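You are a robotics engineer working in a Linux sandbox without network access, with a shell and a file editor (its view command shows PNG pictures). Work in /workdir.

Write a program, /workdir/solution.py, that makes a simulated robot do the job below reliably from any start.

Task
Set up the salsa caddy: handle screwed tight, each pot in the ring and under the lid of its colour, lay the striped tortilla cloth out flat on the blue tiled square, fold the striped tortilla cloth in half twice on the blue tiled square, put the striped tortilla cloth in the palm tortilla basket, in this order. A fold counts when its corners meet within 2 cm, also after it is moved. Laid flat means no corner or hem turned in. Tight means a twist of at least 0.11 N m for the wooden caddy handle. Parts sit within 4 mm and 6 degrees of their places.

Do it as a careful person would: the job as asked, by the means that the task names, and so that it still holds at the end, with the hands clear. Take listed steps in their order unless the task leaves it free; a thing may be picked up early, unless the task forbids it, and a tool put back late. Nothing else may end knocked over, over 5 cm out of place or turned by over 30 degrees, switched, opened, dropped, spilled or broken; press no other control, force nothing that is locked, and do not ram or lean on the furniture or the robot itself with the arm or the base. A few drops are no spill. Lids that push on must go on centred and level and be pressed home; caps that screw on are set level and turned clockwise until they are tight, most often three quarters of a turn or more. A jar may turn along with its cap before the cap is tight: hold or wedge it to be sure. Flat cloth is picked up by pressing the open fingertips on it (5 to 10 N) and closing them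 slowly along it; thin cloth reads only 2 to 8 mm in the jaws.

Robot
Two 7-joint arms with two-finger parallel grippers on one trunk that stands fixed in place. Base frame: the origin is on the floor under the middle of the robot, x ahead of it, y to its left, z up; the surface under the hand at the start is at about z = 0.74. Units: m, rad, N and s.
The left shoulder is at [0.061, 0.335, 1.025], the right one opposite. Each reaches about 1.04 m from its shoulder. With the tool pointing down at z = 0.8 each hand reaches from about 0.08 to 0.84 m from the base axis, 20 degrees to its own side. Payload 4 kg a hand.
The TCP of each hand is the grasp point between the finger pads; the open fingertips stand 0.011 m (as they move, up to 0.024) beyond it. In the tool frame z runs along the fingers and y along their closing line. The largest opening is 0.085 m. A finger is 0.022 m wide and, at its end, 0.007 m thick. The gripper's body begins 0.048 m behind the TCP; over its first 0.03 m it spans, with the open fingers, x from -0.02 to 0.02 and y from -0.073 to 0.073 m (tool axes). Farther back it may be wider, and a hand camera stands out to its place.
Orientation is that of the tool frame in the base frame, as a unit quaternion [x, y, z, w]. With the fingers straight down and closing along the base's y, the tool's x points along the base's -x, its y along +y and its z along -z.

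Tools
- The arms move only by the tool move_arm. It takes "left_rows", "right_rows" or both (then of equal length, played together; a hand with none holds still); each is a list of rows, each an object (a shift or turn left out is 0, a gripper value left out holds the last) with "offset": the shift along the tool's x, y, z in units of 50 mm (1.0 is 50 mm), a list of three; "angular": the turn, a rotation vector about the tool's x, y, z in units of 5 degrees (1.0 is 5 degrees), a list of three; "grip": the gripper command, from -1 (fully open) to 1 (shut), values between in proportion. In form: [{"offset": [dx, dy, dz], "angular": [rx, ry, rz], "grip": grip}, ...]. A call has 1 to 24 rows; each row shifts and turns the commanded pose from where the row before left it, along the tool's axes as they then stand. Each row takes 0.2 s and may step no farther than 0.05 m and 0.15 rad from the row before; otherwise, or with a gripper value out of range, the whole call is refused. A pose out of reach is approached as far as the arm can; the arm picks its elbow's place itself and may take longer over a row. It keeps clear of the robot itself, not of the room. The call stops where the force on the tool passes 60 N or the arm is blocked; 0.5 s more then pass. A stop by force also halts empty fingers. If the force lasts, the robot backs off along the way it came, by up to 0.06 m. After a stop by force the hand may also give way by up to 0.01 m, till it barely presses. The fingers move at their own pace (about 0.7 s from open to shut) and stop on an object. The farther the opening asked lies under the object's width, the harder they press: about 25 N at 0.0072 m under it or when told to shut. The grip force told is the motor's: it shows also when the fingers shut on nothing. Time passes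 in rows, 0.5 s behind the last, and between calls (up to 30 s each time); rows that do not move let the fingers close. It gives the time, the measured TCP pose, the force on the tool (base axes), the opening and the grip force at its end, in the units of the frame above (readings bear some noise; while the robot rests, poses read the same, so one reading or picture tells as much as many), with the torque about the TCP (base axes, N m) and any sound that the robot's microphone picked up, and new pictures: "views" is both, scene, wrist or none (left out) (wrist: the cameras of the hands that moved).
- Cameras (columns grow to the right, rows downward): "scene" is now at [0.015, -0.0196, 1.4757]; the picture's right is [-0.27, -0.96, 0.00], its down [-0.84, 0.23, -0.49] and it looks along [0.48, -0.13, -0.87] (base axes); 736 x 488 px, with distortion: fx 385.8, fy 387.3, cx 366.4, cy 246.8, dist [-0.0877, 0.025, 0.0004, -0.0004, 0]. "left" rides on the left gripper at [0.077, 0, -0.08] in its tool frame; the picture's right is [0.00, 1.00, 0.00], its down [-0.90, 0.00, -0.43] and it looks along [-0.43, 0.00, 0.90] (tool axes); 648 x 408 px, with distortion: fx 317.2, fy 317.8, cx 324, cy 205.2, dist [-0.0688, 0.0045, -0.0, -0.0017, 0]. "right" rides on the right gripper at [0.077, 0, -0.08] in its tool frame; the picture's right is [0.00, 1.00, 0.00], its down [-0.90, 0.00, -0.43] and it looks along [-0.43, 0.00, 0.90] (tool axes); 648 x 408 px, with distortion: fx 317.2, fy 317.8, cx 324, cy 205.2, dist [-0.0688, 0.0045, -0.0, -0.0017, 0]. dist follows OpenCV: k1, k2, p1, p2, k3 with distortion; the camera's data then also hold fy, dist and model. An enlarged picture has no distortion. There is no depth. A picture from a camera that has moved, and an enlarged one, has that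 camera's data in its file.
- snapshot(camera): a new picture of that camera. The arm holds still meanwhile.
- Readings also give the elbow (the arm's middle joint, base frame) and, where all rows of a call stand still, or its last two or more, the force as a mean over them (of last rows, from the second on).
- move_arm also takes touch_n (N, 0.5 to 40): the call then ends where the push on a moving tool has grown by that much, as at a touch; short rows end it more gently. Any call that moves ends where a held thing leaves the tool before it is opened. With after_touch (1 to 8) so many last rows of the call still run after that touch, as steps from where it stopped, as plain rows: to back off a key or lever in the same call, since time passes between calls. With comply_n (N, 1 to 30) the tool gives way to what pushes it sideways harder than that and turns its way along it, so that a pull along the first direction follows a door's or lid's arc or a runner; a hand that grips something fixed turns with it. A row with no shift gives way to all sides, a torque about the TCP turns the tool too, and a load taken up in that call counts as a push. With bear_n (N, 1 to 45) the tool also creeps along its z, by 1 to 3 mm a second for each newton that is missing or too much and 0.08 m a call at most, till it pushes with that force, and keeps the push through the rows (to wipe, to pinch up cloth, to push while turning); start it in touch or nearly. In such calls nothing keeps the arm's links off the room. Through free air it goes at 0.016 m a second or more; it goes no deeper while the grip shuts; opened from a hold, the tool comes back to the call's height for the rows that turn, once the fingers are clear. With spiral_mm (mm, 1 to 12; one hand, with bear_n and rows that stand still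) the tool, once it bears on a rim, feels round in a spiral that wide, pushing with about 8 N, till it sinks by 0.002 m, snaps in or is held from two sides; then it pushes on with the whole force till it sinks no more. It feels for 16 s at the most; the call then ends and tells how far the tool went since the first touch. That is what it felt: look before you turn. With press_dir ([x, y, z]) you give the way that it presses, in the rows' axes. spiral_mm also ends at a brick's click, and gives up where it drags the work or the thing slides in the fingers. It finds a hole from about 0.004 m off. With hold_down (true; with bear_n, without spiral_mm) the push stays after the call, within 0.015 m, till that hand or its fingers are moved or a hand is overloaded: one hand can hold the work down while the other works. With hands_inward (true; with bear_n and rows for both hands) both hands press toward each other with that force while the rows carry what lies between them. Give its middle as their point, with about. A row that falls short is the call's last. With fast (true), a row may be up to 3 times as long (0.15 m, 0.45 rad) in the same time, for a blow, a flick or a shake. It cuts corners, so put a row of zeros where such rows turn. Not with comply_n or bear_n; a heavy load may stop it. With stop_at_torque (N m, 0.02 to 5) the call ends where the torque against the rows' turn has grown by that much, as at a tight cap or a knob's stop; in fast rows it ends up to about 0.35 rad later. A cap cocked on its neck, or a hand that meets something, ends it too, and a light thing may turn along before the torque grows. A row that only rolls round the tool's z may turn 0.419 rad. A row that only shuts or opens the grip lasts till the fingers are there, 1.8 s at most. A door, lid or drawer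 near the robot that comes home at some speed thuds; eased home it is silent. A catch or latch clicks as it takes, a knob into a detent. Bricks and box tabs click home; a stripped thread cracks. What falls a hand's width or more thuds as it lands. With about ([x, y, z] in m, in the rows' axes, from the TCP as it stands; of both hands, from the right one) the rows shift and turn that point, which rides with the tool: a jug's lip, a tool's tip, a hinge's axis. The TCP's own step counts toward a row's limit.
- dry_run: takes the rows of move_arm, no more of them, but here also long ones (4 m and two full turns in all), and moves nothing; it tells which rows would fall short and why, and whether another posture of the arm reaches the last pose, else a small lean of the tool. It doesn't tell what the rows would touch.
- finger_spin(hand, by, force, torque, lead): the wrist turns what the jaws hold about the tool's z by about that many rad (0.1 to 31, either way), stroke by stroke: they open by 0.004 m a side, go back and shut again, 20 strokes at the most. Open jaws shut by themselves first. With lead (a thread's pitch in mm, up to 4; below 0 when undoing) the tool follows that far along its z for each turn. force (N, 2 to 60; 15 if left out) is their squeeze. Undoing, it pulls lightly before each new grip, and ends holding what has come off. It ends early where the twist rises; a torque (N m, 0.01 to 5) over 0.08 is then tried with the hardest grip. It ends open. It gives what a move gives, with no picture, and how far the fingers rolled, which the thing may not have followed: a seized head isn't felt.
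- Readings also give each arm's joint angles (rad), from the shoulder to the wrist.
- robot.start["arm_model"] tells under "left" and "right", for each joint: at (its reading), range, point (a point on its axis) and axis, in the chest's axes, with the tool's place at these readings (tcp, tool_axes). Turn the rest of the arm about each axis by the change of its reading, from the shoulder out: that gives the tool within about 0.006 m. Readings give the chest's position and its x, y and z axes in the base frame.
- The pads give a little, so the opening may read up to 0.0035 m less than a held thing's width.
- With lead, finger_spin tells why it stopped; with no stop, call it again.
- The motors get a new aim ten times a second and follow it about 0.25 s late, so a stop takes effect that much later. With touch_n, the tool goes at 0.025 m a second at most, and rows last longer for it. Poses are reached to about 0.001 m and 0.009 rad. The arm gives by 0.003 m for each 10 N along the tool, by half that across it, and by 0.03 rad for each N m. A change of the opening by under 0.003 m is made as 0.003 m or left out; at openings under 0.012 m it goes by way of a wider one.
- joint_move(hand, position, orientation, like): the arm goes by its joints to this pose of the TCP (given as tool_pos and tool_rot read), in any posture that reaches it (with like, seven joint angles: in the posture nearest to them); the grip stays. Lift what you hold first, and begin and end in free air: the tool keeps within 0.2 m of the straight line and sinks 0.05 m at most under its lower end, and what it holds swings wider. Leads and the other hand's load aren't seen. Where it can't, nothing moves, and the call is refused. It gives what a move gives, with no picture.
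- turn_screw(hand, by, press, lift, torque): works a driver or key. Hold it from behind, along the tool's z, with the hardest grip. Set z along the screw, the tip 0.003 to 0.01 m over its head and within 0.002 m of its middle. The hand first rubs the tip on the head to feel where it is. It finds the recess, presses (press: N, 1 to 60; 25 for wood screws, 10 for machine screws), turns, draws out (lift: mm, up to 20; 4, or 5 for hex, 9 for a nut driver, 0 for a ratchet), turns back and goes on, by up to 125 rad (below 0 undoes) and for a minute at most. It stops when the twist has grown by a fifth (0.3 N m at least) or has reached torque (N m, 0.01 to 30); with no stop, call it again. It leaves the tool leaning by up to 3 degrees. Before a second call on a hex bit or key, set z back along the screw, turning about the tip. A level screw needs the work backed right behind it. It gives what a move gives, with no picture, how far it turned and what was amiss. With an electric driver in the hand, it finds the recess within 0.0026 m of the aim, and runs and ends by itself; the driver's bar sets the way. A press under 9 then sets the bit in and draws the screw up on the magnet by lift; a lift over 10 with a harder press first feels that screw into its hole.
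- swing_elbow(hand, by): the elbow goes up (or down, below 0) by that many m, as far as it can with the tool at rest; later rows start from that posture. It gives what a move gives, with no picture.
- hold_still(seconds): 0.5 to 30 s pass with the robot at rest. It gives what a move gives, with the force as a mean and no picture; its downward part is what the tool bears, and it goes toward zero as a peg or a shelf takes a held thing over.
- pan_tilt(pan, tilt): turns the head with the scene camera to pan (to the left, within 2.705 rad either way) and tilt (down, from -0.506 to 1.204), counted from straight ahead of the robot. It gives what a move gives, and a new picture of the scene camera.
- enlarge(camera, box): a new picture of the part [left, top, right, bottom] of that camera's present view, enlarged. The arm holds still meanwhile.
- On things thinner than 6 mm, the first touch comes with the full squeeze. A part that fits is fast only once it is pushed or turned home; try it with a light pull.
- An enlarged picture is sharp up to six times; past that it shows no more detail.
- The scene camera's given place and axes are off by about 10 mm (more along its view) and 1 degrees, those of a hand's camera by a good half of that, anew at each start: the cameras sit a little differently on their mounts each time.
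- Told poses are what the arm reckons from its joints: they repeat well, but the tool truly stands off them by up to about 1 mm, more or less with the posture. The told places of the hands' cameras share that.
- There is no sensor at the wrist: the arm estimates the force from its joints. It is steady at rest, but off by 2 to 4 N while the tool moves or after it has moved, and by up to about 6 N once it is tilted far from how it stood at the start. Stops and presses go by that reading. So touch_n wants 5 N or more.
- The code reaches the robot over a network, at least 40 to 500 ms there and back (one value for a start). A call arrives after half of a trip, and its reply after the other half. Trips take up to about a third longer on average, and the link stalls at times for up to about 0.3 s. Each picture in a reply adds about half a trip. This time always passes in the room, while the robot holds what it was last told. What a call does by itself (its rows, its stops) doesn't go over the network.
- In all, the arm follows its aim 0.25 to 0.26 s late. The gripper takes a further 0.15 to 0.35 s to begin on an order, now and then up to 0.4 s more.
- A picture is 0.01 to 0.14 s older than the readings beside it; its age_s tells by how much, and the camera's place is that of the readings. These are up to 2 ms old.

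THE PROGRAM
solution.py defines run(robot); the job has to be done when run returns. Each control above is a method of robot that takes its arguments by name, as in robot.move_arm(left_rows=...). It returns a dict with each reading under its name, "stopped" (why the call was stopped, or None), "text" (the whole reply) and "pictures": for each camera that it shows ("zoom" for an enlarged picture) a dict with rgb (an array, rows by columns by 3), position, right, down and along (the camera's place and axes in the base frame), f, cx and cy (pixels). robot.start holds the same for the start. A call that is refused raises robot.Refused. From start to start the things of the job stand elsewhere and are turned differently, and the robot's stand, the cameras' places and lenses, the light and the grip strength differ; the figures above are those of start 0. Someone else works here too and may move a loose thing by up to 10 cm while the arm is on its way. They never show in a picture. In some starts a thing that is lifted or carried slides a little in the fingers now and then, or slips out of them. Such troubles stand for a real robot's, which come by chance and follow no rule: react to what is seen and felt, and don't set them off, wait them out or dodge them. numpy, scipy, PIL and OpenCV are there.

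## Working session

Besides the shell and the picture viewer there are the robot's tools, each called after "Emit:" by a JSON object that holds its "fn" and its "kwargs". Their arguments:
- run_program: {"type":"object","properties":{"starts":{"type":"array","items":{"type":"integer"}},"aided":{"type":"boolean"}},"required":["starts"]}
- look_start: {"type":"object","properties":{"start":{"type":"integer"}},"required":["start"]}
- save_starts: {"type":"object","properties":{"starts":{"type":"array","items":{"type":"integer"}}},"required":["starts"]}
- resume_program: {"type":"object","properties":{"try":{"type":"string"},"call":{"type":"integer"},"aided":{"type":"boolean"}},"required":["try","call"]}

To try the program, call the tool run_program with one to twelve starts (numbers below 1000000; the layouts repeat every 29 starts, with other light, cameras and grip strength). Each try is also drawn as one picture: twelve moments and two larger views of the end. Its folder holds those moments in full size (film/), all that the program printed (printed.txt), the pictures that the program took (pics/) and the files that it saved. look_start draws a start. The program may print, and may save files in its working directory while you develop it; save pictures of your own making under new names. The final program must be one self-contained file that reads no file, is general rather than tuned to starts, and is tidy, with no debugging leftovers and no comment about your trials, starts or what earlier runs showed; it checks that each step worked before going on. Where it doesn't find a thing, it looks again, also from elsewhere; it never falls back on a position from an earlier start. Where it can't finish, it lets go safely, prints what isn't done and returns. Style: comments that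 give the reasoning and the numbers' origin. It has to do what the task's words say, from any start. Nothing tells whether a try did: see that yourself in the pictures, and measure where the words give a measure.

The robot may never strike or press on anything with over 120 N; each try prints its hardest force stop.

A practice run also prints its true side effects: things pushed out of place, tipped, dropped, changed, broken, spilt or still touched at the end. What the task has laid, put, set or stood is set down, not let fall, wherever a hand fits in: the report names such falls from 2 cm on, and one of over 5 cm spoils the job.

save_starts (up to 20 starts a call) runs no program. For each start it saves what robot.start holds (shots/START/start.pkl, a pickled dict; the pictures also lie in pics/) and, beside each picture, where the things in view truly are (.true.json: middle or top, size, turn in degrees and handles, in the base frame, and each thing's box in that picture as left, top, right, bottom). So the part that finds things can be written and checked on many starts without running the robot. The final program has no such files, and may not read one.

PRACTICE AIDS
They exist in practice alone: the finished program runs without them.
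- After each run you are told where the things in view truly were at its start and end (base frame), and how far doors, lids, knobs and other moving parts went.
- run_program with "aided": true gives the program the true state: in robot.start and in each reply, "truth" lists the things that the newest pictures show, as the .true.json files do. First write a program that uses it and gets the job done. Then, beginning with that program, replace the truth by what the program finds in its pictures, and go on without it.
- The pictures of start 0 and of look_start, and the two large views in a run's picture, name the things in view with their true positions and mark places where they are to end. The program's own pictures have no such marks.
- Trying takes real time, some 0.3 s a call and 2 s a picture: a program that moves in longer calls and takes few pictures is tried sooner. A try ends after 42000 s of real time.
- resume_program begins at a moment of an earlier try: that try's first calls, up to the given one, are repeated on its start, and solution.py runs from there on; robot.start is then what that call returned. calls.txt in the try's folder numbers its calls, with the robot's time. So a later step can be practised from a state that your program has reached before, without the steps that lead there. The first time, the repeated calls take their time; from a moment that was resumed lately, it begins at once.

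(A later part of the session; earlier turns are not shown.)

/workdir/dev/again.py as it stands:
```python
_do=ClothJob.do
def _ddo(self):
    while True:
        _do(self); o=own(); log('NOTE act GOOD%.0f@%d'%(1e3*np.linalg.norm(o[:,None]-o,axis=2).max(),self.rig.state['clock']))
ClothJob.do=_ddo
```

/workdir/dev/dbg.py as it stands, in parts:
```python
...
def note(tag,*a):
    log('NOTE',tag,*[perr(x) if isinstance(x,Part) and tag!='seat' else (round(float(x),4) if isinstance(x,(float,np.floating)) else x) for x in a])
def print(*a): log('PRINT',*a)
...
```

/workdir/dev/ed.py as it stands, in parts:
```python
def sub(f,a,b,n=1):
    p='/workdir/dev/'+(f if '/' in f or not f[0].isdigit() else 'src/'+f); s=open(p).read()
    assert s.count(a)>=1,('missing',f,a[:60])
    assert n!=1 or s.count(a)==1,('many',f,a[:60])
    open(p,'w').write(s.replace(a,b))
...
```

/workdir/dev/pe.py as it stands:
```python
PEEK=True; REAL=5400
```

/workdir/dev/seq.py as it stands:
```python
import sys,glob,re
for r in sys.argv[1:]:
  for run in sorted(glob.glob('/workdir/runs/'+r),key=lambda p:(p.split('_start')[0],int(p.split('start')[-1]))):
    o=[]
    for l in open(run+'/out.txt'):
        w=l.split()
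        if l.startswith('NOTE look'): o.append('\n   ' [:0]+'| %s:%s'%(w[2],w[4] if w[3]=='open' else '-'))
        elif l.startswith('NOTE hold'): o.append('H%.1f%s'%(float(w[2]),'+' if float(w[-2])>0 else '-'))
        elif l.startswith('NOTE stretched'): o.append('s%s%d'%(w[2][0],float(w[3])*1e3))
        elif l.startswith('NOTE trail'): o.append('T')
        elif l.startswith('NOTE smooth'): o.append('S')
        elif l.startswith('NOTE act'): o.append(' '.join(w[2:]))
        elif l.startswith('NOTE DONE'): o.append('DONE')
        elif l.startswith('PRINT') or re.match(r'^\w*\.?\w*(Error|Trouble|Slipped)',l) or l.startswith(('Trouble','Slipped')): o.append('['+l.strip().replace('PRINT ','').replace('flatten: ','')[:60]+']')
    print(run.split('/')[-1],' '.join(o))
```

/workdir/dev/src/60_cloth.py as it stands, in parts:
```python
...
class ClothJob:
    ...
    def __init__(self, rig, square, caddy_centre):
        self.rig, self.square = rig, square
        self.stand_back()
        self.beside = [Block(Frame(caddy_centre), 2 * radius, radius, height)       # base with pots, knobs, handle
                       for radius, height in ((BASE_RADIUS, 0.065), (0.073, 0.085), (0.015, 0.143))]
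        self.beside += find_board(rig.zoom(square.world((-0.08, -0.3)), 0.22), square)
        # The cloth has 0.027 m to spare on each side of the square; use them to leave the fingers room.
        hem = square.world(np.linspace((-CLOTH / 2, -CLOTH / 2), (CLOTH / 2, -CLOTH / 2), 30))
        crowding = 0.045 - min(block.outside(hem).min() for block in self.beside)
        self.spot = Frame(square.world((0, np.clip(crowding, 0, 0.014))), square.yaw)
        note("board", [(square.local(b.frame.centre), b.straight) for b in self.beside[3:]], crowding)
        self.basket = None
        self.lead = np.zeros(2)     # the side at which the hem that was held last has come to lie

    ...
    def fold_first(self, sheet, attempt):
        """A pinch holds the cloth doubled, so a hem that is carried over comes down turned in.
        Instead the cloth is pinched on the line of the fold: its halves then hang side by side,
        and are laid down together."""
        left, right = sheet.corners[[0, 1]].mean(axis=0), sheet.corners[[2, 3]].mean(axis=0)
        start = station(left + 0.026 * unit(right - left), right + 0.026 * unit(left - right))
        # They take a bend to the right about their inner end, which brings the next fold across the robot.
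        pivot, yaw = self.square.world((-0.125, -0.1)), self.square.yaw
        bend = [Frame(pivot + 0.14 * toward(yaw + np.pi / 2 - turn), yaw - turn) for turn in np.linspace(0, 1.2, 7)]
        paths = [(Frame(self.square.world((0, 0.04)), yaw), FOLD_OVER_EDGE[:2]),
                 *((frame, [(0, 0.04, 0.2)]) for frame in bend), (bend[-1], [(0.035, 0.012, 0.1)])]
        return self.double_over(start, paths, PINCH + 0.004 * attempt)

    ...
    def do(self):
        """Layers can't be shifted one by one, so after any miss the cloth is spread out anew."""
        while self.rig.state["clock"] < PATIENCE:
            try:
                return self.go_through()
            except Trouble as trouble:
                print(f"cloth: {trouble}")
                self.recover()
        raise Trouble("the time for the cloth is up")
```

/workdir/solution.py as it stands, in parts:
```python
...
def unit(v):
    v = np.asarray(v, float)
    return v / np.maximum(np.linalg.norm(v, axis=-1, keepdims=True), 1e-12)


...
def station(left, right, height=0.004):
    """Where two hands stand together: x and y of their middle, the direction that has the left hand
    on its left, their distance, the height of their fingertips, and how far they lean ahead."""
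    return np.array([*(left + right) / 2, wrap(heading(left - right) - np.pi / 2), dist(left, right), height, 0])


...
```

```bash
cd /workdir/dev; cat > /tmp/e.py <<'E'
from ed import *
f='src/60_cloth.py'
sub(f,"""        start = station(left + 0.026 * unit(right - left), right + 0.026 * unit(left - right))
""","""        inset = (0.024, 0.021, 0.027)[self.goes % 3]        # varied, so that a miss is not repeated for ever
        note("act", "i%d" % (1000 * inset))
        start = station(left + inset * unit(right - left), right + inset * unit(left - right))
""")
sub(f,"""        self.basket = None
        self.lead""","""        self.basket, self.goes = None, 0
        self.lead""")
sub(f,"""                print(f"cloth: {trouble}")
""","""                print(f"cloth: {trouble}")
                self.goes += 1
""")
E
PYTHONPATH=. python3 /tmp/e.py; echo "PEEK=True; REAL=3900" > pe.py; python3 build.py dbg.py z7.py pe.py again.py; python3 -m pyflakes /workdir/solution.py 2>/dev/null | head; grep -h "real=" /workdir/runs/122*/out.txt | sed -n '1p;$p' | cut -c1-80; ls /workdir/runs | tail -20
```

```text
  #2 move_arm t=307.6 real=2  l[1] p=[0.4601, 0.3984, 1.0498] F=[-2.7, -0.4, 0.5
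  #78 move_arm t=465.8 real=453  l[13] p=[0.4586, 0.3979, 1.0523] F=[-1.1, -0.8,
114_start130
115_start130
116_start130
117_start130
118_start130
119_start130
120_start215
120_start216
120_start218
120_start220
120_start221
120_start222
120_start223
120_start224
120_start225
120_start226
120_start232
120_start233
121_start130
122_start130
```

Emit:
{"fn": "run_program", "kwargs": {"starts": [246,275,304,248,277,306,249,278,307,256,285,314], "aided": true}}

```text
start 246: the program ran to its end; ended at 1354 s after 612 calls; force stops 0; side effects: tortilla cloth is still touched; picture: runs/123_start246/film.png
truly, at the start (base frame, m): stone caddy base middle [0.559, -0.22, 0.756], turned -84.0 degrees; red salsa pot middle [0.363, -0.186, 0.769], turned 141.0 degrees; red pot lid middle [0.283, -0.288, 0.763], turned -88.0 degrees; green salsa pot middle [0.275, -0.47, 0.769], turned 65.0 degrees; green pot lid middle [0.285, -0.366, 0.763], turned -88.0 degrees; white cream pot middle [0.365, -0.363, 0.769], turned -88.0 degrees; white pot lid middle [0.28, -0.21, 0.763], turned -88.0 degrees; wooden caddy handle middle [0.357, -0.442, 0.81], turned -88.0 degrees; striped tortilla cloth middle [0.605, 0.383, 0.756], its own corners [[0.729, 0.35, 0.766], [0.675, 0.429, 0.743], [0.564, 0.349, 0.747], [0.629, 0.351, 0.747]], 24% lying open; blue tiled square top [0.415, 0.03, 0.74], turned 90.0 degrees; tortilla basket top [0.34, 0.361, 0.745], turned -88.0 degrees; purple prep board middle [0.324, -0.322, 0.744], turned -88.0 degrees; palm tortilla basket middle [0.34, 0.361, 0.76], turned -88.0 degrees; caddy leaflet middle [0.821, -0.075, 0.873], turned -90.0 degrees
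truly, at the end (base frame, m): stone caddy base middle [0.559, -0.22, 0.756], turned -84.0 degrees; red salsa pot middle [0.363, -0.186, 0.769], turned 141.0 degrees; red pot lid middle [0.283, -0.288, 0.763], turned -88.0 degrees; green pot lid middle [0.285, -0.366, 0.763], turned -88.0 degrees; white pot lid middle [0.28, -0.21, 0.763], turned -88.0 degrees; wooden caddy handle middle [0.357, -0.442, 0.81], turned -88.0 degrees; striped tortilla cloth middle [0.411, 0.046, 0.742], its own corners [[0.269, -0.102, 0.746], [0.28, 0.18, 0.74], [0.556, 0.19, 0.74], [0.553, -0.097, 0.741]], 97% lying open; blue tiled square top [0.415, 0.03, 0.74], turned 90.0 degrees; tortilla basket top [0.34, 0.361, 0.745], turned -88.0 degrees; palm tortilla basket middle [0.34, 0.361, 0.76], turned -88.0 degrees; caddy leaflet middle [0.821, -0.075, 0.873], turned -90.0 degrees

start 275: the program ran to its end; ended at 1369 s after 627 calls; force stops 0; side effects: tortilla cloth is still touched; picture: runs/123_start275/film.png
truly, at the start (base frame, m): stone caddy base middle [0.559, -0.22, 0.756], turned -84.0 degrees; red salsa pot middle [0.363, -0.186, 0.769], turned 141.0 degrees; red pot lid middle [0.283, -0.288, 0.763], turned -88.0 degrees; green salsa pot middle [0.275, -0.47, 0.769], turned 65.0 degrees; green pot lid middle [0.285, -0.366, 0.763], turned -88.0 degrees; white cream pot middle [0.365, -0.363, 0.769], turned -88.0 degrees; white pot lid middle [0.28, -0.21, 0.763], turned -88.0 degrees; wooden caddy handle middle [0.357, -0.442, 0.81], turned -88.0 degrees; striped tortilla cloth middle [0.605, 0.383, 0.756], its own corners [[0.729, 0.35, 0.766], [0.675, 0.429, 0.743], [0.564, 0.349, 0.747], [0.629, 0.351, 0.747]], 24% lying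 open; blue tiled square top [0.415, 0.03, 0.74], turned 90.0 degrees; tortilla basket top [0.34, 0.361, 0.745], turned -88.0 degrees; palm tortilla basket middle [0.34, 0.361, 0.76], turned -88.0 degrees; purple prep board middle [0.324, -0.322, 0.744], turned -88.0 degrees; caddy leaflet middle [0.821, -0.075, 0.873], turned -90.0 degrees
truly, at the end (base frame, m): stone caddy base middle [0.559, -0.22, 0.756], turned -84.0 degrees; red salsa pot middle [0.363, -0.186, 0.769], turned 141.0 degrees; red pot lid middle [0.283, -0.288, 0.763], turned -88.0 degrees; green salsa pot middle [0.275, -0.47, 0.769], turned 65.0 degrees; green pot lid middle [0.285, -0.366, 0.763], turned -88.0 degrees; white cream pot middle [0.365, -0.363, 0.769], turned -88.0 degrees; white pot lid middle [0.28, -0.21, 0.763], turned -88.0 degrees; wooden caddy handle middle [0.357, -0.442, 0.81], turned -88.0 degrees; striped tortilla cloth middle [0.399, 0.057, 0.744], its own corners [[0.328, 0.129, 0.741], [0.326, 0.122, 0.742], [0.326, 0.125, 0.744], [0.366, 0.141, 0.741]], 27% lying open; blue tiled square top [0.415, 0.03, 0.74], turned 90.0 degrees; tortilla basket top [0.34, 0.361, 0.745], turned -88.0 degrees; purple prep board middle [0.324, -0.322, 0.744], turned -88.0 degrees; palm tortilla basket middle [0.34, 0.361, 0.76], turned -88.0 degrees; caddy leaflet middle [0.821, -0.075, 0.873], turned -90.0 degrees

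start 304: the program ran to its end; ended at 1308 s after 587 calls; force stops 0; side effects: tortilla cloth is still touched; picture: runs/123_start304/film.png
truly, at the start (base frame, m): stone caddy base middle [0.559, -0.22, 0.756], turned -84.0 degrees; red salsa pot middle [0.363, -0.186, 0.769], turned 141.0 degrees; red pot lid middle [0.283, -0.288, 0.763], turned -88.0 degrees; green salsa pot middle [0.275, -0.47, 0.769], turned 65.0 degrees; green pot lid middle [0.285, -0.366, 0.763], turned -88.0 degrees; white cream pot middle [0.365, -0.363, 0.769], turned -88.0 degrees; white pot lid middle [0.28, -0.21, 0.763], turned -88.0 degrees; wooden caddy handle middle [0.357, -0.442, 0.81], turned -88.0 degrees; striped tortilla cloth middle [0.605, 0.383, 0.756], its own corners [[0.729, 0.35, 0.766], [0.675, 0.429, 0.743], [0.564, 0.349, 0.747], [0.629, 0.351, 0.747]], 24% lying open; blue tiled square top [0.415, 0.03, 0.74], turned 90.0 degrees; tortilla basket top [0.34, 0.361, 0.745], turned -88.0 degrees; palm tortilla basket middle [0.34, 0.361, 0.76], turned -88.0 degrees; purple prep board middle [0.324, -0.322, 0.744], turned -88.0 degrees
truly, at the end (base frame, m): stone caddy base middle [0.559, -0.22, 0.756], turned -84.0 degrees; red salsa pot middle [0.363, -0.186, 0.769], turned 141.0 degrees; red pot lid middle [0.283, -0.288, 0.763], turned -88.0 degrees; green salsa pot middle [0.275, -0.47, 0.769], turned 65.0 degrees; green pot lid middle [0.285, -0.366, 0.763], turned -88.0 degrees; white cream pot middle [0.365, -0.363, 0.769], turned -88.0 degrees; white pot lid middle [0.28, -0.21, 0.763], turned -88.0 degrees; wooden caddy handle middle [0.357, -0.442, 0.81], turned -88.0 degrees; striped tortilla cloth middle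 [0.373, 0.061, 1.019], its own corners [[0.405, 0.114, 0.901], [0.385, 0.15, 1.034], [0.361, -0.042, 0.966], [0.38, -0.087, 1.051]], 19% lying open; blue tiled square top [0.415, 0.03, 0.74], turned 90.0 degrees; tortilla basket top [0.34, 0.361, 0.745], turned -88.0 degrees; palm tortilla basket middle [0.34, 0.361, 0.76], turned -88.0 degrees; purple prep board middle [0.324, -0.322, 0.744], turned -88.0 degrees

start 248: the program ran to its end; ended at 1402 s after 592 calls; force stops 0; side effects: tortilla cloth is still touched; picture: runs/123_start248/film.png
truly, at the start (base frame, m): stone caddy base middle [0.585, -0.22, 0.756], turned -90.0 degrees; red salsa pot middle [0.423, -0.136, 0.769], turned -94.0 degrees; red pot lid middle [0.322, -0.246, 0.763], turned -91.0 degrees; green salsa pot middle [0.402, -0.247, 0.769], turned -91.0 degrees; green pot lid middle [0.276, -0.32, 0.762], turned -172.0 degrees; white cream pot middle [0.401, -0.325, 0.769], turned -91.0 degrees; white pot lid middle [0.323, -0.168, 0.763], turned -91.0 degrees; wooden caddy handle middle [0.39, -0.403, 0.81], turned -91.0 degrees; striped tortilla cloth middle [0.668, 0.474, 0.757], its own corners [[0.78, 0.442, 0.75], [0.714, 0.498, 0.742], [0.664, 0.479, 0.771], [0.723, 0.442, 0.779]], 20% lying open; blue tiled square top [0.465, 0.08, 0.74], turned 90.0 degrees; tortilla basket top [0.393, 0.397, 0.745], turned -87.0 degrees; palm tortilla basket middle [0.393, 0.397, 0.76], turned -87.0 degrees; purple prep board middle [0.362, -0.283, 0.744], turned -91.0 degrees; caddy leaflet middle [0.835, 0.104, 0.873], turned -86.0 degrees
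truly, at the end (base frame, m): stone caddy base middle [0.585, -0.22, 0.756], turned -90.0 degrees; red salsa pot middle [0.423, -0.136, 0.769], turned -94.0 degrees; red pot lid middle [0.322, -0.246, 0.763], turned -91.0 degrees; green salsa pot middle [0.402, -0.247, 0.769], turned -91.0 degrees; green pot lid middle [0.276, -0.32, 0.762], turned -172.0 degrees; white cream pot middle [0.401, -0.325, 0.769], turned -91.0 degrees; white pot lid middle [0.323, -0.168, 0.763], turned -91.0 degrees; wooden caddy handle middle [0.39, -0.403, 0.81], turned -91.0 degrees; striped tortilla cloth middle [0.455, 0.082, 0.742], its own corners [[0.305, 0.227, 0.742], [0.586, 0.195, 0.741], [0.607, -0.06, 0.744], [0.331, -0.055, 0.741]], 94% lying open; blue tiled square top [0.465, 0.08, 0.74], turned 90.0 degrees; tortilla basket top [0.393, 0.397, 0.745], turned -87.0 degrees; palm tortilla basket middle [0.393, 0.397, 0.76], turned -87.0 degrees; purple prep board middle [0.362, -0.283, 0.744], turned -91.0 degrees

start 277: the program ran to its end; ended at 1407 s after 647 calls; force stops 0; side effects: none; picture: runs/123_start277/film.png
truly, at the start (base frame, m): stone caddy base middle [0.585, -0.22, 0.756], turned -90.0 degrees; red salsa pot middle [0.423, -0.136, 0.769], turned -94.0 degrees; red pot lid middle [0.322, -0.246, 0.763], turned -91.0 degrees; green salsa pot middle [0.402, -0.247, 0.769], turned -91.0 degrees; green pot lid middle [0.276, -0.32, 0.762], turned -172.0 degrees; white cream pot middle [0.401, -0.325, 0.769], turned -91.0 degrees; white pot lid middle [0.323, -0.168, 0.763], turned -91.0 degrees; wooden caddy handle middle [0.39, -0.403, 0.81], turned -91.0 degrees; striped tortilla cloth middle [0.668, 0.474, 0.757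], its own corners [[0.78, 0.442, 0.75], [0.714, 0.498, 0.742], [0.664, 0.479, 0.771], [0.723, 0.442, 0.779]], 20% lying open; blue tiled square top [0.465, 0.08, 0.74], turned 90.0 degrees; tortilla basket top [0.393, 0.397, 0.745], turned -87.0 degrees; purple prep board middle [0.362, -0.283, 0.744], turned -91.0 degrees; palm tortilla basket middle [0.393, 0.397, 0.76], turned -87.0 degrees; caddy leaflet middle [0.835, 0.104, 0.873], turned -86.0 degrees
truly, at the end (base frame, m): stone caddy base middle [0.585, -0.22, 0.756], turned -90.0 degrees; red salsa pot middle [0.423, -0.136, 0.769], turned -94.0 degrees; red pot lid middle [0.322, -0.246, 0.763], turned -91.0 degrees; green salsa pot middle [0.402, -0.247, 0.769], turned -91.0 degrees; green pot lid middle [0.276, -0.32, 0.762], turned -172.0 degrees; white cream pot middle [0.401, -0.325, 0.769], turned -91.0 degrees; white pot lid middle [0.323, -0.168, 0.763], turned -91.0 degrees; wooden caddy handle middle [0.39, -0.403, 0.81], turned -91.0 degrees; striped tortilla cloth middle [0.444, 0.092, 0.744], its own corners [[0.371, 0.16, 0.741], [0.375, 0.157, 0.743], [0.378, 0.163, 0.741], [0.376, 0.16, 0.741]], 25% lying open; blue tiled square top [0.465, 0.08, 0.74], turned 90.0 degrees; tortilla basket top [0.394, 0.397, 0.745], turned -87.0 degrees; palm tortilla basket middle [0.394, 0.397, 0.76], turned -87.0 degrees; purple prep board middle [0.362, -0.283, 0.744], turned -91.0 degrees

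start 306: the program ran to its end; ended at 1336 s after 503 calls; force stops 0; side effects: tortilla cloth is still touched; picture: runs/123_start306/film.png
truly, at the start (base frame, m): stone caddy base middle [0.585, -0.22, 0.756], turned -90.0 degrees; red salsa pot middle [0.423, -0.136, 0.769], turned -94.0 degrees; red pot lid middle [0.322, -0.246, 0.763], turned -91.0 degrees; green salsa pot middle [0.402, -0.247, 0.769], turned -91.0 degrees; green pot lid middle [0.276, -0.321, 0.762], turned -172.0 degrees; white cream pot middle [0.401, -0.325, 0.769], turned -91.0 degrees; white pot lid middle [0.323, -0.168, 0.763], turned -91.0 degrees; wooden caddy handle middle [0.39, -0.403, 0.81], turned -91.0 degrees; striped tortilla cloth middle [0.668, 0.474, 0.757], its own corners [[0.78, 0.442, 0.75], [0.714, 0.498, 0.742], [0.665, 0.478, 0.771], [0.723, 0.442, 0.779]], 20% lying open; blue tiled square top [0.465, 0.08, 0.74], turned 90.0 degrees; tortilla basket top [0.393, 0.397, 0.745], turned -87.0 degrees; purple prep board middle [0.362, -0.283, 0.744], turned -91.0 degrees; palm tortilla basket middle [0.393, 0.397, 0.76], turned -87.0 degrees; caddy leaflet middle [0.835, 0.104, 0.873], turned -86.0 degrees
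truly, at the end (base frame, m): stone caddy base middle [0.585, -0.22, 0.756], turned -90.0 degrees; red salsa pot middle [0.423, -0.136, 0.769], turned -94.0 degrees; red pot lid middle [0.322, -0.246, 0.763], turned -91.0 degrees; green salsa pot middle [0.402, -0.247, 0.769], turned -91.0 degrees; green pot lid middle [0.276, -0.321, 0.762], turned -172.0 degrees; white cream pot middle [0.401, -0.325, 0.769], turned -91.0 degrees; white pot lid middle [0.323, -0.168, 0.763], turned -91.0 degrees; striped tortilla cloth middle [0.418, 0.062, 0.746], its own corners [[0.472, -0.114, 0.741], [0.568, 0.125, 0.75], [0.316, 0.213, 0.754], [0.287, -0.03, 0.741]], 66% lying open; blue tiled square top [0.465, 0.08, 0.74], turned 90.0 degrees; tortilla basket top [0.393, 0.397, 0.745], turned -87.0 degrees; palm tortilla basket middle [0.393, 0.397, 0.76], turned -87.0 degrees; caddy leaflet middle [0.835, 0.104, 0.873], turned -86.0 degrees; purple prep board middle [0.362, -0.283, 0.744], turned -91.0 degrees

start 249: the program ran to its end; ended at 1282 s after 540 calls; force stops 0; side effects: tortilla cloth is still touched; picture: runs/123_start249/film.png
truly, at the start (base frame, m): stone caddy base middle [0.546, -0.374, 0.756], turned 176.0 degrees; red salsa pot middle [0.387, -0.33, 0.769], turned 163.0 degrees; red pot lid middle [0.286, -0.434, 0.763], turned -91.0 degrees; green salsa pot middle [0.366, -0.435, 0.769], turned -91.0 degrees; green pot lid middle [0.279, -0.573, 0.763], turned -56.0 degrees; white cream pot middle [0.365, -0.513, 0.769], turned -91.0 degrees; white pot lid middle [0.283, -0.349, 0.763], turned -58.0 degrees; wooden caddy handle middle [0.355, -0.591, 0.81], turned -91.0 degrees; striped tortilla cloth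 middle [0.617, 0.272, 0.758], its own corners [[0.746, 0.277, 0.743], [0.654, 0.31, 0.741], [0.538, 0.228, 0.741], [0.678, 0.244, 0.774]], 20% lying open; blue tiled square top [0.415, -0.12, 0.74], turned 90.0 degrees; tortilla basket top [0.332, 0.186, 0.745], turned -96.0 degrees; palm tortilla basket middle [0.332, 0.186, 0.76], turned -96.0 degrees; purple prep board middle [0.326, -0.471, 0.744], turned -91.0 degrees
truly, at the end (base frame, m): stone caddy base middle [0.546, -0.374, 0.756], turned 176.0 degrees; red salsa pot middle [0.387, -0.33, 0.769], turned 163.0 degrees; red pot lid middle [0.286, -0.434, 0.763], turned -91.0 degrees; green salsa pot middle [0.366, -0.435, 0.769], turned -91.0 degrees; white cream pot middle [0.365, -0.513, 0.769], turned -91.0 degrees; white pot lid middle [0.283, -0.349, 0.763], turned -58.0 degrees; striped tortilla cloth middle [0.482, -0.105, 0.749], its own corners [[0.492, 0.053, 0.763], [0.482, 0.003, 0.74], [0.43, -0.187, 0.741], [0.445, -0.179, 0.741]], 23% lying open; blue tiled square top [0.415, -0.12, 0.74], turned 90.0 degrees; tortilla basket top [0.334, 0.186, 0.745], turned -96.0 degrees; palm tortilla basket middle [0.334, 0.186, 0.76], turned -96.0 degrees; purple prep board middle [0.326, -0.471, 0.744], turned -91.0 degrees; caddy leaflet middle [0.814, -0.194, 0.873], turned -81.0 degrees

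start 278: the program ran to its end; ended at 1268 s after 557 calls; force stops 0; side effects: tortilla cloth is still touched; picture: runs/123_start278/film.png
truly, at the start (base frame, m): stone caddy base middle [0.546, -0.374, 0.756], turned 176.0 degrees; red salsa pot middle [0.387, -0.33, 0.769], turned 163.0 degrees; red pot lid middle [0.286, -0.434, 0.763], turned -91.0 degrees; green salsa pot middle [0.366, -0.435, 0.769], turned -91.0 degrees; green pot lid middle [0.279, -0.573, 0.763], turned -56.0 degrees; white cream pot middle [0.365, -0.513, 0.769], turned -91.0 degrees; white pot lid middle [0.283, -0.349, 0.763], turned -58.0 degrees; wooden caddy handle middle [0.355, -0.591, 0.81], turned -91.0 degrees; striped tortilla cloth middle [0.617, 0.272, 0.758], its own corners [[0.746, 0.277, 0.743], [0.654, 0.31, 0.741], [0.538, 0.228, 0.741], [0.678, 0.244, 0.774]], 20% lying open; blue tiled square top [0.415, -0.12, 0.74], turned 90.0 degrees; tortilla basket top [0.332, 0.186, 0.745], turned -96.0 degrees; palm tortilla basket middle [0.332, 0.186, 0.76], turned -96.0 degrees; purple prep board middle [0.326, -0.471, 0.744], turned -91.0 degrees; caddy leaflet middle [0.814, -0.194, 0.873], turned -81.0 degrees
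truly, at the end (base frame, m): stone caddy base middle [0.546, -0.374, 0.756], turned 176.0 degrees; red salsa pot middle [0.387, -0.33, 0.769], turned 163.0 degrees; red pot lid middle [0.286, -0.434, 0.763], turned -91.0 degrees; green salsa pot middle [0.366, -0.435, 0.769], turned -91.0 degrees; green pot lid middle [0.279, -0.573, 0.763], turned -56.0 degrees; white cream pot middle [0.365, -0.513, 0.769], turned -91.0 degrees; white pot lid middle [0.283, -0.349, 0.763], turned -58.0 degrees; striped tortilla cloth middle [0.454, -0.114, 0.755], its own corners [[0.463, 0.063, 0.755], [0.392, -0.167, 0.749], [0.438, -0.234, 0.741], [0.371, -0.059, 0.756]], 37% lying open; blue tiled square top [0.415, -0.12, 0.74], turned 90.0 degrees; tortilla basket top [0.332, 0.186, 0.745], turned -96.0 degrees; palm tortilla basket middle [0.332, 0.186, 0.76], turned -96.0 degrees; purple prep board middle [0.326, -0.471, 0.744], turned -91.0 degrees; caddy leaflet middle [0.814, -0.194, 0.873], turned -81.0 degrees

start 307: the program ran to its end; ended at 1091 s after 466 calls; force stops 0; side effects: tortilla cloth is still touched; picture: runs/123_start307/film.png
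truly, at the start (base frame, m): stone caddy base middle [0.546, -0.374, 0.756], turned 176.0 degrees; red salsa pot middle [0.387, -0.33, 0.769], turned 163.0 degrees; red pot lid middle [0.286, -0.434, 0.763], turned -91.0 degrees; green salsa pot middle [0.366, -0.435, 0.769], turned -91.0 degrees; green pot lid middle [0.279, -0.573, 0.763], turned -56.0 degrees; white cream pot middle [0.365, -0.513, 0.769], turned -91.0 degrees; white pot lid middle [0.283, -0.349, 0.763], turned -58.0 degrees; wooden caddy handle middle [0.355, -0.591, 0.81], turned -91.0 degrees; striped tortilla cloth middle [0.617, 0.272, 0.758], its own corners [[0.746, 0.277, 0.743], [0.654, 0.31, 0.741], [0.538, 0.228, 0.741], [0.678, 0.244, 0.774]], 20% lying open; blue tiled square top [0.415, -0.12, 0.74], turned 90.0 degrees; tortilla basket top [0.332, 0.186, 0.745], turned -96.0 degrees; palm tortilla basket middle [0.332, 0.186, 0.76], turned -96.0 degrees; purple prep board middle [0.326, -0.471, 0.744], turned -91.0 degrees; caddy leaflet middle [0.814, -0.194, 0.873], turned -81.0 degrees
truly, at the end (base frame, m): stone caddy base middle [0.546, -0.374, 0.756], turned 176.0 degrees; red salsa pot middle [0.387, -0.33, 0.769], turned 163.0 degrees; red pot lid middle [0.286, -0.434, 0.763], turned -91.0 degrees; green salsa pot middle [0.366, -0.435, 0.769], turned -91.0 degrees; green pot lid middle [0.279, -0.573, 0.763], turned -56.0 degrees; white cream pot middle [0.365, -0.513, 0.769], turned -91.0 degrees; white pot lid middle [0.283, -0.349, 0.763], turned -58.0 degrees; wooden caddy handle middle [0.355, -0.591, 0.81], turned -91.0 degrees; striped tortilla cloth middle [0.412, -0.081, 0.757], its own corners [[0.331, -0.222, 0.76], [0.322, 0.006, 0.77], [0.502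, 0.075, 0.756], [0.518, -0.144, 0.769]], 62% lying open; blue tiled square top [0.415, -0.12, 0.74], turned 90.0 degrees; tortilla basket top [0.332, 0.186, 0.745], turned -96.0 degrees; palm tortilla basket middle [0.332, 0.186, 0.76], turned -96.0 degrees; purple prep board middle [0.326, -0.471, 0.744], turned -91.0 degrees

start 256: the program ran to its end; ended at 1375 s after 551 calls; force stops 0; side effects: tortilla cloth is still touched; picture: runs/123_start256/film.png
truly, at the start (base frame, m): stone caddy base middle [0.603, -0.377, 0.756], turned -107.0 degrees; red salsa pot middle [0.461, -0.173, 0.765], turned 123.0 degrees; red pot lid middle [0.323, -0.286, 0.763], turned -90.0 degrees; green salsa pot middle [0.274, -0.446, 0.767], turned -101.0 degrees; green pot lid middle [0.322, -0.364, 0.763], turned -90.0 degrees; white cream pot middle [0.402, -0.364, 0.769], turned -90.0 degrees; white pot lid middle [0.323, -0.208, 0.763], turned -90.0 degrees; wooden caddy handle middle [0.392, -0.442, 0.81], turned -90.0 degrees; striped tortilla cloth middle [0.651, 0.43, 0.758], its own corners [[0.774, 0.419, 0.741], [0.714, 0.461, 0.747], [0.612, 0.415, 0.741], [0.701, 0.395, 0.767]], 20% lying open; blue tiled square top [0.465, 0.03, 0.74], turned 90.0 degrees; tortilla basket top [0.385, 0.345, 0.745], turned -89.0 degrees; purple prep board middle [0.362, -0.322, 0.744], turned -90.0 degrees; palm tortilla basket middle [0.385, 0.345, 0.76], turned -89.0 degrees
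truly, at the end (base frame, m): stone caddy base middle [0.603, -0.377, 0.756], turned -107.0 degrees; red salsa pot middle [0.461, -0.173, 0.765], turned 123.0 degrees; red pot lid middle [0.323, -0.286, 0.763], turned -90.0 degrees; green salsa pot middle [0.274, -0.446, 0.767], turned -101.0 degrees; green pot lid middle [0.322, -0.364, 0.763], turned -90.0 degrees; white cream pot middle [0.402, -0.364, 0.769], turned -90.0 degrees; white pot lid middle [0.323, -0.208, 0.763], turned -90.0 degrees; wooden caddy handle middle [0.392, -0.442, 0.81], turned -90.0 degrees; striped tortilla cloth middle [0.221, 0.039, 0.852], its own corners [[0.218, 0.114, 0.795], [0.235, 0.101, 0.785], [0.226, 0.107, 0.778], [0.212, 0.103, 0.779]], 8% lying open; blue tiled square top [0.465, 0.03, 0.74], turned 90.0 degrees; tortilla basket top [0.386, 0.345, 0.745], turned -89.0 degrees; palm tortilla basket middle [0.386, 0.345, 0.76], turned -89.0 degrees; purple prep board middle [0.362, -0.322, 0.744], turned -90.0 degrees

start 285: the program ran to its end; ended at 1252 s after 580 calls; force stops 0; side effects: tortilla cloth is still touched; picture: runs/123_start285/film.png
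truly, at the start (base frame, m): stone caddy base middle [0.603, -0.378, 0.756], turned -107.0 degrees; red salsa pot middle [0.461, -0.173, 0.765], turned 123.0 degrees; red pot lid middle [0.323, -0.286, 0.763], turned -90.0 degrees; green salsa pot middle [0.274, -0.446, 0.767], turned -102.0 degrees; green pot lid middle [0.322, -0.364, 0.763], turned -90.0 degrees; white cream pot middle [0.402, -0.365, 0.769], turned -90.0 degrees; white pot lid middle [0.323, -0.208, 0.763], turned -90.0 degrees; wooden caddy handle middle [0.392, -0.443, 0.81], turned -90.0 degrees; striped tortilla cloth middle [0.652, 0.429, 0.758], its own corners [[0.774, 0.419, 0.741], [0.714, 0.461, 0.747], [0.612, 0.415, 0.741], [0.701, 0.394, 0.767]], 20% lying open; blue tiled square top [0.465, 0.03, 0.74], turned 90.0 degrees; tortilla basket top [0.385, 0.345, 0.745], turned -89.0 degrees; palm tortilla basket middle [0.385, 0.345, 0.76], turned -89.0 degrees; purple prep board middle [0.362, -0.322, 0.744], turned -90.0 degrees; caddy leaflet middle [0.848, 0.004, 0.873], turned -97.0 degrees
truly, at the end (base frame, m): stone caddy base middle [0.603, -0.378, 0.756], turned -107.0 degrees; red salsa pot middle [0.461, -0.173, 0.765], turned 123.0 degrees; red pot lid middle [0.323, -0.286, 0.763], turned -90.0 degrees; green salsa pot middle [0.274, -0.446, 0.767], turned -102.0 degrees; green pot lid middle [0.322, -0.364, 0.763], turned -90.0 degrees; white cream pot middle [0.402, -0.365, 0.769], turned -90.0 degrees; white pot lid middle [0.323, -0.208, 0.763], turned -90.0 degrees; wooden caddy handle middle [0.392, -0.443, 0.81], turned -90.0 degrees; striped tortilla cloth middle [0.321, -0.049, 1.019], its own corners [[0.317, -0.085, 0.862], [0.278, -0.021, 0.934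], [0.286, 0.018, 1.059], [0.328, 0.006, 0.936]], 13% lying open; blue tiled square top [0.465, 0.03, 0.74], turned 90.0 degrees; tortilla basket top [0.385, 0.345, 0.745], turned -89.0 degrees; purple prep board middle [0.362, -0.322, 0.744], turned -90.0 degrees

start 314: the program ran to its end; ended at 1225 s after 554 calls; force stops 0; side effects: tortilla cloth is still touched; picture: runs/123_start314/film.png
truly, at the start (base frame, m): stone caddy base middle [0.603, -0.378, 0.756], turned -107.0 degrees; red salsa pot middle [0.461, -0.173, 0.765], turned 123.0 degrees; red pot lid middle [0.323, -0.286, 0.763], turned -90.0 degrees; green salsa pot middle [0.274, -0.446, 0.767], turned -102.0 degrees; green pot lid middle [0.322, -0.364, 0.763], turned -90.0 degrees; white cream pot middle [0.402, -0.365, 0.769], turned -90.0 degrees; white pot lid middle [0.323, -0.208, 0.763], turned -90.0 degrees; wooden caddy handle middle [0.392, -0.443, 0.81], turned -90.0 degrees; striped tortilla cloth middle [0.652, 0.429, 0.758], its own corners [[0.774, 0.419, 0.741], [0.714, 0.461, 0.747], [0.612, 0.415, 0.741], [0.701, 0.394, 0.767]], 20% lying open; blue tiled square top [0.465, 0.03, 0.74], turned 90.0 degrees; tortilla basket top [0.385, 0.345, 0.745], turned -89.0 degrees; palm tortilla basket middle [0.385, 0.345, 0.76], turned -89.0 degrees; purple prep board middle [0.362, -0.322, 0.744], turned -90.0 degrees; caddy leaflet middle [0.848, 0.004, 0.873], turned -97.0 degrees
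truly, at the end (base frame, m): red pot lid middle [0.323, -0.286, 0.763], turned -90.0 degrees; green salsa pot middle [0.274, -0.446, 0.767], turned -102.0 degrees; green pot lid middle [0.322, -0.364, 0.763], turned -90.0 degrees; white pot lid middle [0.323, -0.208, 0.763], turned -90.0 degrees; striped tortilla cloth middle [0.397, 0.018, 0.749], its own corners [[0.379, 0.065, 0.74], [0.386, 0.068, 0.741], [0.347, 0.06, 0.768], [0.382, -0.051, 0.741]], 17% lying open; blue tiled square top [0.465, 0.03, 0.74], turned 90.0 degrees; tortilla basket top [0.387, 0.345, 0.745], turned -89.0 degrees; palm tortilla basket middle [0.387, 0.345, 0.76], turned -89.0 degrees; purple prep board middle [0.362, -0.322, 0.744], turned -90.0 degrees; caddy leaflet middle [0.848, 0.004, 0.873], turned -97.0 degrees
```

```bash
cd /workdir/dev; timeout 100 python3 seq.py '123*'
```

```text
123_start246 | 1:0.02 | 2:0.31 H0.8- sT125 | 3:0.58 H1.5+ | 4:0.92 S0:40 | 5:0.95 S2:34x S1:17 | 6:0.97 S2:20x S4:14 | 7:0.99 S2:17x W3:11 | 8:0.99 S2:14x H1.5+ | 9:0.99 i24 fold_first | 10:0.50 fold_secondx | 11:0.49 fold_second | 12:0.26 put_awayx | 13:0.26 put_away | 14:0.25 [cloth: the cloth is not seen folded in the basket] | 15:0.07 | 16:0.20 H0.6+ H0.2- H0.2- H0.1- H0.1+ T | 17:0.22 H0.4+ H0.4+ H0.4- sT101 | 18:0.29 H0.6- sT171 | 19:0.39 H1.0- sT164 | 20:0.44 H1.1- sT164 | 21:0.88 S1:50 | 22:0.89 S0:28 | 23:0.87 S3:26 | 24:0.91 S2:35x S4:14 | 25:0.90 S2:25x H1.5+ | 26:0.96 S4:14x S4:14 | 27:0.96 H1.5+ | 28:0.98 S1:14 | 29:0.98 S4:14x S4:14 | 30:0.98 i21 fold_first | 31:0.50 fold_secondx | 32:0.49 fold_second | 33:0.26 put_away | 34:0.26 [cloth: the cloth is not seen folded in the basket] | 35:0.07 | 36:0.31 H0.6- sT145 | 37:0.73 H1.5+ sF231 | 38:0.96 S1:20 | 39:0.98 S0:18 [TimeoutError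]
123_start248 | 1:- | 2:0.42 H0.6+ [a pinch got no cloth] | 3:0.41 H0.7- sF230 | 4:0.66 H1.1+ [a pinch got no cloth] | 5:0.65 H1.1+ sT204 | 6:0.85 S3:54 | 7:0.90 S2:32 | 8:0.93 S0:24 | 9:0.95 S1:22 | 10:0.97 i24 fold_first | 11:0.50 fold_second | 12:0.26 put_awayx | 13:0.27 put_away | 14:0.27 [cloth: the cloth is not seen folded in the basket] | 15:0.10 | 16:0.33 H1.0- H0.5- sF227 | 17:0.45 H0.9+ sF230 | 18:0.83 S1:64 | 19:0.89 S0:33 | 20:0.91 S2:19 | 21:0.94 S4:14 | 22:0.96 H1.4+ | 23:0.97 S1:14 | 24:0.98 i21 fold_first | 25:0.50 fold_secondx | 26:0.49 fold_second | 27:0.26 put_awayx | 28:0.25 put_awayx | 29:0.26 put_awayx | 30:0.26 put_away | 31:0.30 [cloth: the cloth is not seen folded in the basket] | 32:0.14 | 33:0.21 H0.7- sT164 | 34:0.30 H0.9+ sT206 | 35:0.58 H1.2- sT184 | 36:0.86 S0:45 | 37:0.90 S1:31 [TimeoutError]
123_start249 | 1:- | 2:0.34 H0.3+ sF231 | 3:0.48 H1.1- sT185 | 4:0.93 S1:32 | 5:0.94 S2:27x S0:17 | 6:0.95 S2:28x S4:14x S4:14 | 7:0.96 S2:25x W2:17 | 8:0.93 S2:29x H1.5+ | 9:0.97 S1:16 | 10:0.98 S4:14 | 11:0.98 i24 fold_first | 12:0.50 fold_secondx | 13:0.49 fold_second | 14:0.25 put_away | 15:0.26 [cloth: the cloth is not seen folded in the basket] | 16:0.12 | 17:0.24 H0.3- sT183 | 18:0.30 H0.3+ sF232 | 19:0.38 H0.5- sT168 | 20:0.77 H1.4+ | 21:0.91 H1.4+ | 22:0.95 S0:19x S2:17x S3:15 | 23:0.96 S0:16x W0:9 | 24:0.97 S0:14x H1.4+ H1.4+ | 25:0.97 S1:14 | 26:0.98 S4:14x S4:14 | 27:0.98 i21 fold_first | 28:0.50 fold_second | 29:0.26 put_away | 30:0.25 GOOD9@1153 | 31:0.13 | 32:0.24 H0.3- sT174 | 33:0.24 H0.3+ sT212 [TimeoutError]
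123_start256 | 1:- | 2:0.31 H0.3+ sF231 | 3:0.46 H0.9- sF229 | 4:0.78 S2:86 | 5:0.83 H1.4+ sT211 | 6:0.93 S0:30x S4:14 | 7:0.97 S0:16 | 8:0.97 S2:14 | 9:0.98 i24 fold_first | 10:0.50 fold_second | 11:0.26 put_away | 12:0.25 [cloth: the cloth is not seen folded in the basket] | 13:0.11 | 14:0.32 H0.3- sT160 | 15:0.69 H1.3- sF231 | 16:0.97 S3:15 | 17:0.97 S0:19 | 18:0.99 i21 fold_first | 19:0.51 fold_secondx | 20:0.50 fold_second | 21:0.26 put_away | 22:0.26 GOOD14@923 | 23:0.10 | 24:0.45 H0.5+ sF230 | 25:0.50 H0.7- sF230 | 26:0.91 S2:38 | 27:0.94 S3:20 | 28:0.96 S0:16 | 29:0.97 S4:14 | 30:0.96 W3:7 | 31:0.96 H1.4+ | 32:1.00 S4:14 | 33:1.00 i21 fold_first | 34:0.50 fold_secondx | 35:0.49 [TimeoutError]
123_start275 | 1:0.02 | 2:0.29 H0.8- sT132 | 3:0.62 H1.5+ | 4:0.96 S0:17 | 5:0.98 S2:16x H1.5+ | 6:0.98 S1:16 | 7:0.99 i24 fold_first | 8:0.49 [cloth: the corners do not meet after the first fold] | 9:0.49 H1.5- | 10:0.97 S2:22x S4:14 | 11:1.00 H1.5+ | 12:1.00 i21 fold_first | 13:0.51 fold_secondx | 14:0.50 fold_secondx | 15:0.49 fold_second | 16:0.26 straightenx | 17:0.26 straightenx | 18:0.26 straightenx | 19:0.26 straighten | 20:0.31 [cloth: the cloth is not on the square after a fold] | 21:0.31 H1.0- sT76 | 22:0.67 H1.1- sT189 | 23:0.74 H1.4+ sT213 | 24:0.96 S1:17 | 25:0.98 S4:14x S4:14 | 26:0.98 i27 fold_first | 27:0.50 fold_secondx | 28:0.48 fold_secondx | 29:0.46 fold_second | 30:0.28 straighten | 31:0.25 [cloth: the corners do not meet after the second fold] | 32:0.25 H1.0- sT70 | 33:0.42 H1.4+ [a pinch got no cloth] | 34:0.42 H1.3+ sF230 | 35:0.97 S1:19 | 36:0.98 S4:14x S4:14 | 37:0.99 i24 fold_first | 38:0.50 fold_second | 39:0.26 [TimeoutError]
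123_start277 | 1:- | 2:0.36 H0.5- sF230 | 3:0.78 H1.5+ | 4:0.97 S0:15 | 5:0.98 S2:15 | 6:0.98 i24 fold_first | 7:0.50 fold_second | 8:0.26 put_away | 9:0.26 GOOD10@377 | 10:0.11 | 11:0.31 H0.5- H0.5- sT194 | 12:0.29 H0.4- sT185 | 13:0.27 H0.7+ sF231 | 14:0.54 H0.8- sT179 | 15:0.93 S3:27 | 16:0.97 S1:14 | 17:0.98 i24 fold_first | 18:0.50 fold_second | 19:0.26 put_awayx | 20:0.25 put_awayx | 21:0.25 put_awayx | 22:0.26 put_away | 23:0.29 [cloth: the cloth is not seen folded in the basket] | 24:0.17 | 25:0.23 H0.5- sF227 | 26:0.63 H1.1+ sT212 | 27:0.87 S0:48x S2:31 | 28:0.94 S0:43 | 29:0.94 S3:29 | 30:0.92 S4:14 | 31:0.96 W0:24 | 32:0.96 H1.5+ | 33:0.97 S1:17 | 34:0.98 S3:17 | 35:0.98 S2:16 | 36:0.98 S4:14 | 37:0.96 W3:11 | 38:0.97 H1.6+ | 39:0.98 S4:14 | 40:0.98 i21 fold_first | 41:0.49 fold_second [TimeoutError]
123_start278 | 1:- | 2:0.24 H0.6+ sT199 | 3:0.49 H1.3- sF231 | 4:0.94 S2:24x S3:19x S0:16x H1.5+ | 5:0.98 i24 fold_first | 6:0.50 fold_second | 7:0.26 put_awayx | 8:0.25 put_away | 9:0.25 GOOD11@412 | 10:0.12 | 11:0.36 H0.8+ sT134 | 12:0.37 H1.1- sT155 | 13:0.78 H1.4- sT198 | 14:0.90 S0:35 | 15:0.94 S3:29 | 16:0.95 S1:26 | 17:0.98 S2:17x S4:14x S4:14 | 18:0.97 S2:15x W3:11 | 19:0.90 S2:31x H1.4+ | 20:0.97 S4:14x S4:14 | 21:0.97 S2:14x i24 fold_first | 22:0.50 fold_second | 23:0.26 put_awayx | 24:0.25 put_awayx | 25:0.24 put_awayx | 26:0.25 put_away | 27:0.28 [cloth: the cloth is not seen folded in the basket] | 28:0.16 | 29:0.23 H0.4- H0.4- sT91 | 30:0.24 H0.4- sT170 | 31:0.22 H0.5+ sT175 | 32:0.34 H0.6- [a pinch got no cloth] | 33:0.36 H0.8+ sF231 [TimeoutError]
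123_start285 | 1:0.00 | 2:0.33 H0.4- sT192 | 3:0.46 H1.0+ sT210 | 4:0.92 S2:38 | 5:0.96 S0:27 | 6:0.97 i24 fold_first | 7:0.50 fold_secondx | 8:0.49 fold_second | 9:0.26 put_awayx | 10:0.26 put_away | 11:0.25 [cloth: the cloth is not seen folded in the basket] | 12:0.10 | 13:0.30 H0.4- sF225 | 14:0.35 H0.5+ sT164 | 15:0.65 H1.1- sT200 | 16:0.89 S2:40 | 17:0.95 S3:20 | 18:0.98 S1:17 | 19:0.98 S4:14 | 20:0.99 W3:9 | 21:0.99 S0:17 | 22:0.98 i21 fold_first | 23:0.50 fold_second | 24:0.26 straighten | 25:0.26 put_away | 26:0.25 GOOD17@899 | 27:0.10 | 28:0.41 H0.9- sT138 | 29:0.72 H1.3+ | 30:0.96 S1:20 | 31:0.97 S0:18 | 32:0.98 S2:16 | 33:0.98 i21 fold_first | 34:0.50 fold_second | 35:0.26 put_away | 36:0.25 GOOD16@1228 | 37:0.09 [TimeoutError]
123_start304 | 1:0.02 | 2:0.30 H0.8- sT164 | 3:0.38 H0.3+ sT143 | 4:0.62 H1.4- sT216 | 5:0.93 S2:27x S3:25x S1:14 | 6:0.96 S3:25x S2:18x S4:14 | 7:0.97 i24 fold_first | 8:0.50 fold_second | 9:0.26 put_away | 10:0.26 GOOD9@405 | 11:0.08 | 12:0.36 H0.8- sT135 | 13:0.38 H0.9- sT114 | 14:0.53 H1.3+ sT214 | 15:0.67 H1.3- | 16:0.89 S2:52x S0:20 | 17:0.93 S2:52x S4:14 | 18:0.92 S2:46x H1.5+ | 19:0.88 S2:70x S1:15 | 20:0.92 S2:44x S0:16 | 21:0.92 S2:51x S4:14 | 22:0.91 S2:39x H1.4+ sT211 | 23:0.93 S1:48 | 24:0.93 S4:14 | 25:0.90 H1.5+ | 26:0.95 S0:34 | 27:0.99 H1.5+ | 28:0.99 S4:14x S4:14 | 29:0.99 i24 fold_first | 30:0.51 fold_secondx | 31:0.49 fold_second | 32:0.26 put_away | 33:0.25 GOOD20@1194 | 34:0.08 | 35:0.20 H0.2- sT166 | 36:0.41 H0.7+ [TimeoutError]
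123_start306 | 1:- | 2:0.34 H0.5+ sF231 | 3:0.42 H1.1- sT152 | 4:0.53 H1.2+ | 5:0.94 S2:15 | 6:0.96 i24 fold_first | 7:0.49 fold_second | 8:0.25 put_away | 9:0.25 GOOD13@474 | 10:0.10 | 11:0.33 H0.4- [a pinch got no cloth] | 12:0.31 H0.3+ sT121 | 13:0.47 H0.5- sF231 | 14:0.37 H0.7+ sT105 | 15:0.46 H0.4+ sT196 | 16:0.68 H1.2- sF230 | 17:0.78 H1.2+ sT204 | 18:0.91 H1.5+ | 19:0.94 S0:22 | 20:0.95 S2:15 | 21:0.96 S1:15 | 22:0.97 S4:14 | 23:0.97 i24 fold_first | 24:0.50 fold_secondx | 25:0.49 fold_second | 26:0.29 straighten | 27:0.32 [cloth: the cloth is not on the square after a fold] | 28:0.32 H0.9- sT215 | 29:0.86 H1.4+ [TimeoutError]
123_start307 | 1:- | 2:0.39 H0.5+ sF231 | 3:0.44 H0.7- sT194 | 4:0.57 H1.0- sT205 | 5:0.72 H1.5+ | 6:0.97 S1:21 | 7:0.99 i24 fold_first | 8:0.51 fold_secondx | 9:0.49 fold_second | 10:0.26 straighten | 11:0.28 [cloth: the corners do not meet after the second fold] | 12:0.28 H0.7- sT102 | 13:0.25 H0.7- sT101 | 14:0.24 H0.9- sT110 | 15:0.24 H0.5- sT94 | 16:0.24 H0.5- sT97 | 17:0.24 H0.6- sT95 | 18:0.25 H0.5- sT96 | 19:0.25 H0.5- sT88 | 20:0.24 H0.7+ sT146 | 21:0.31 H1.0- sF230 | 22:0.29 H0.4- | 23:0.35 H0.5+ sT184 | 24:0.61 H0.6- sT154 [TimeoutError]
123_start314 | 1:- | 2:0.32 H0.5+ sF231 | 3:0.45 H0.8- sT110 | 4:0.62 H1.5+ | 5:0.94 H1.4+ | 6:0.95 S0:38x S4:14 | 7:0.98 S0:14 | 8:0.99 i24 fold_first | 9:0.50 fold_second | 10:0.26 put_away | 11:0.25 GOOD9@448 | 12:0.09 | 13:0.34 H1.1- sT109 | 14:0.77 H1.3+ | 15:0.71 H1.5- | 16:0.98 S2:14 | 17:0.99 S0:14 | 18:1.00 S4:14 | 19:1.00 i24 fold_first | 20:0.50 fold_second | 21:0.26 put_away | 22:0.25 GOOD5@815 | 23:0.10 | 24:0.37 H1.0- sT136 | 25:0.74 H1.4+ | 26:0.98 S1:19 | 27:0.99 S4:14 | 28:0.99 i24 fold_first | 29:0.50 fold_secondx | 30:0.49 fold_second | 31:0.27 straighten | 32:0.26 [cloth: the corners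 do not meet after the second fold] | 33:0.26 H0.6- sT71 | 34:0.21 H0.2+ [TimeoutError]
```

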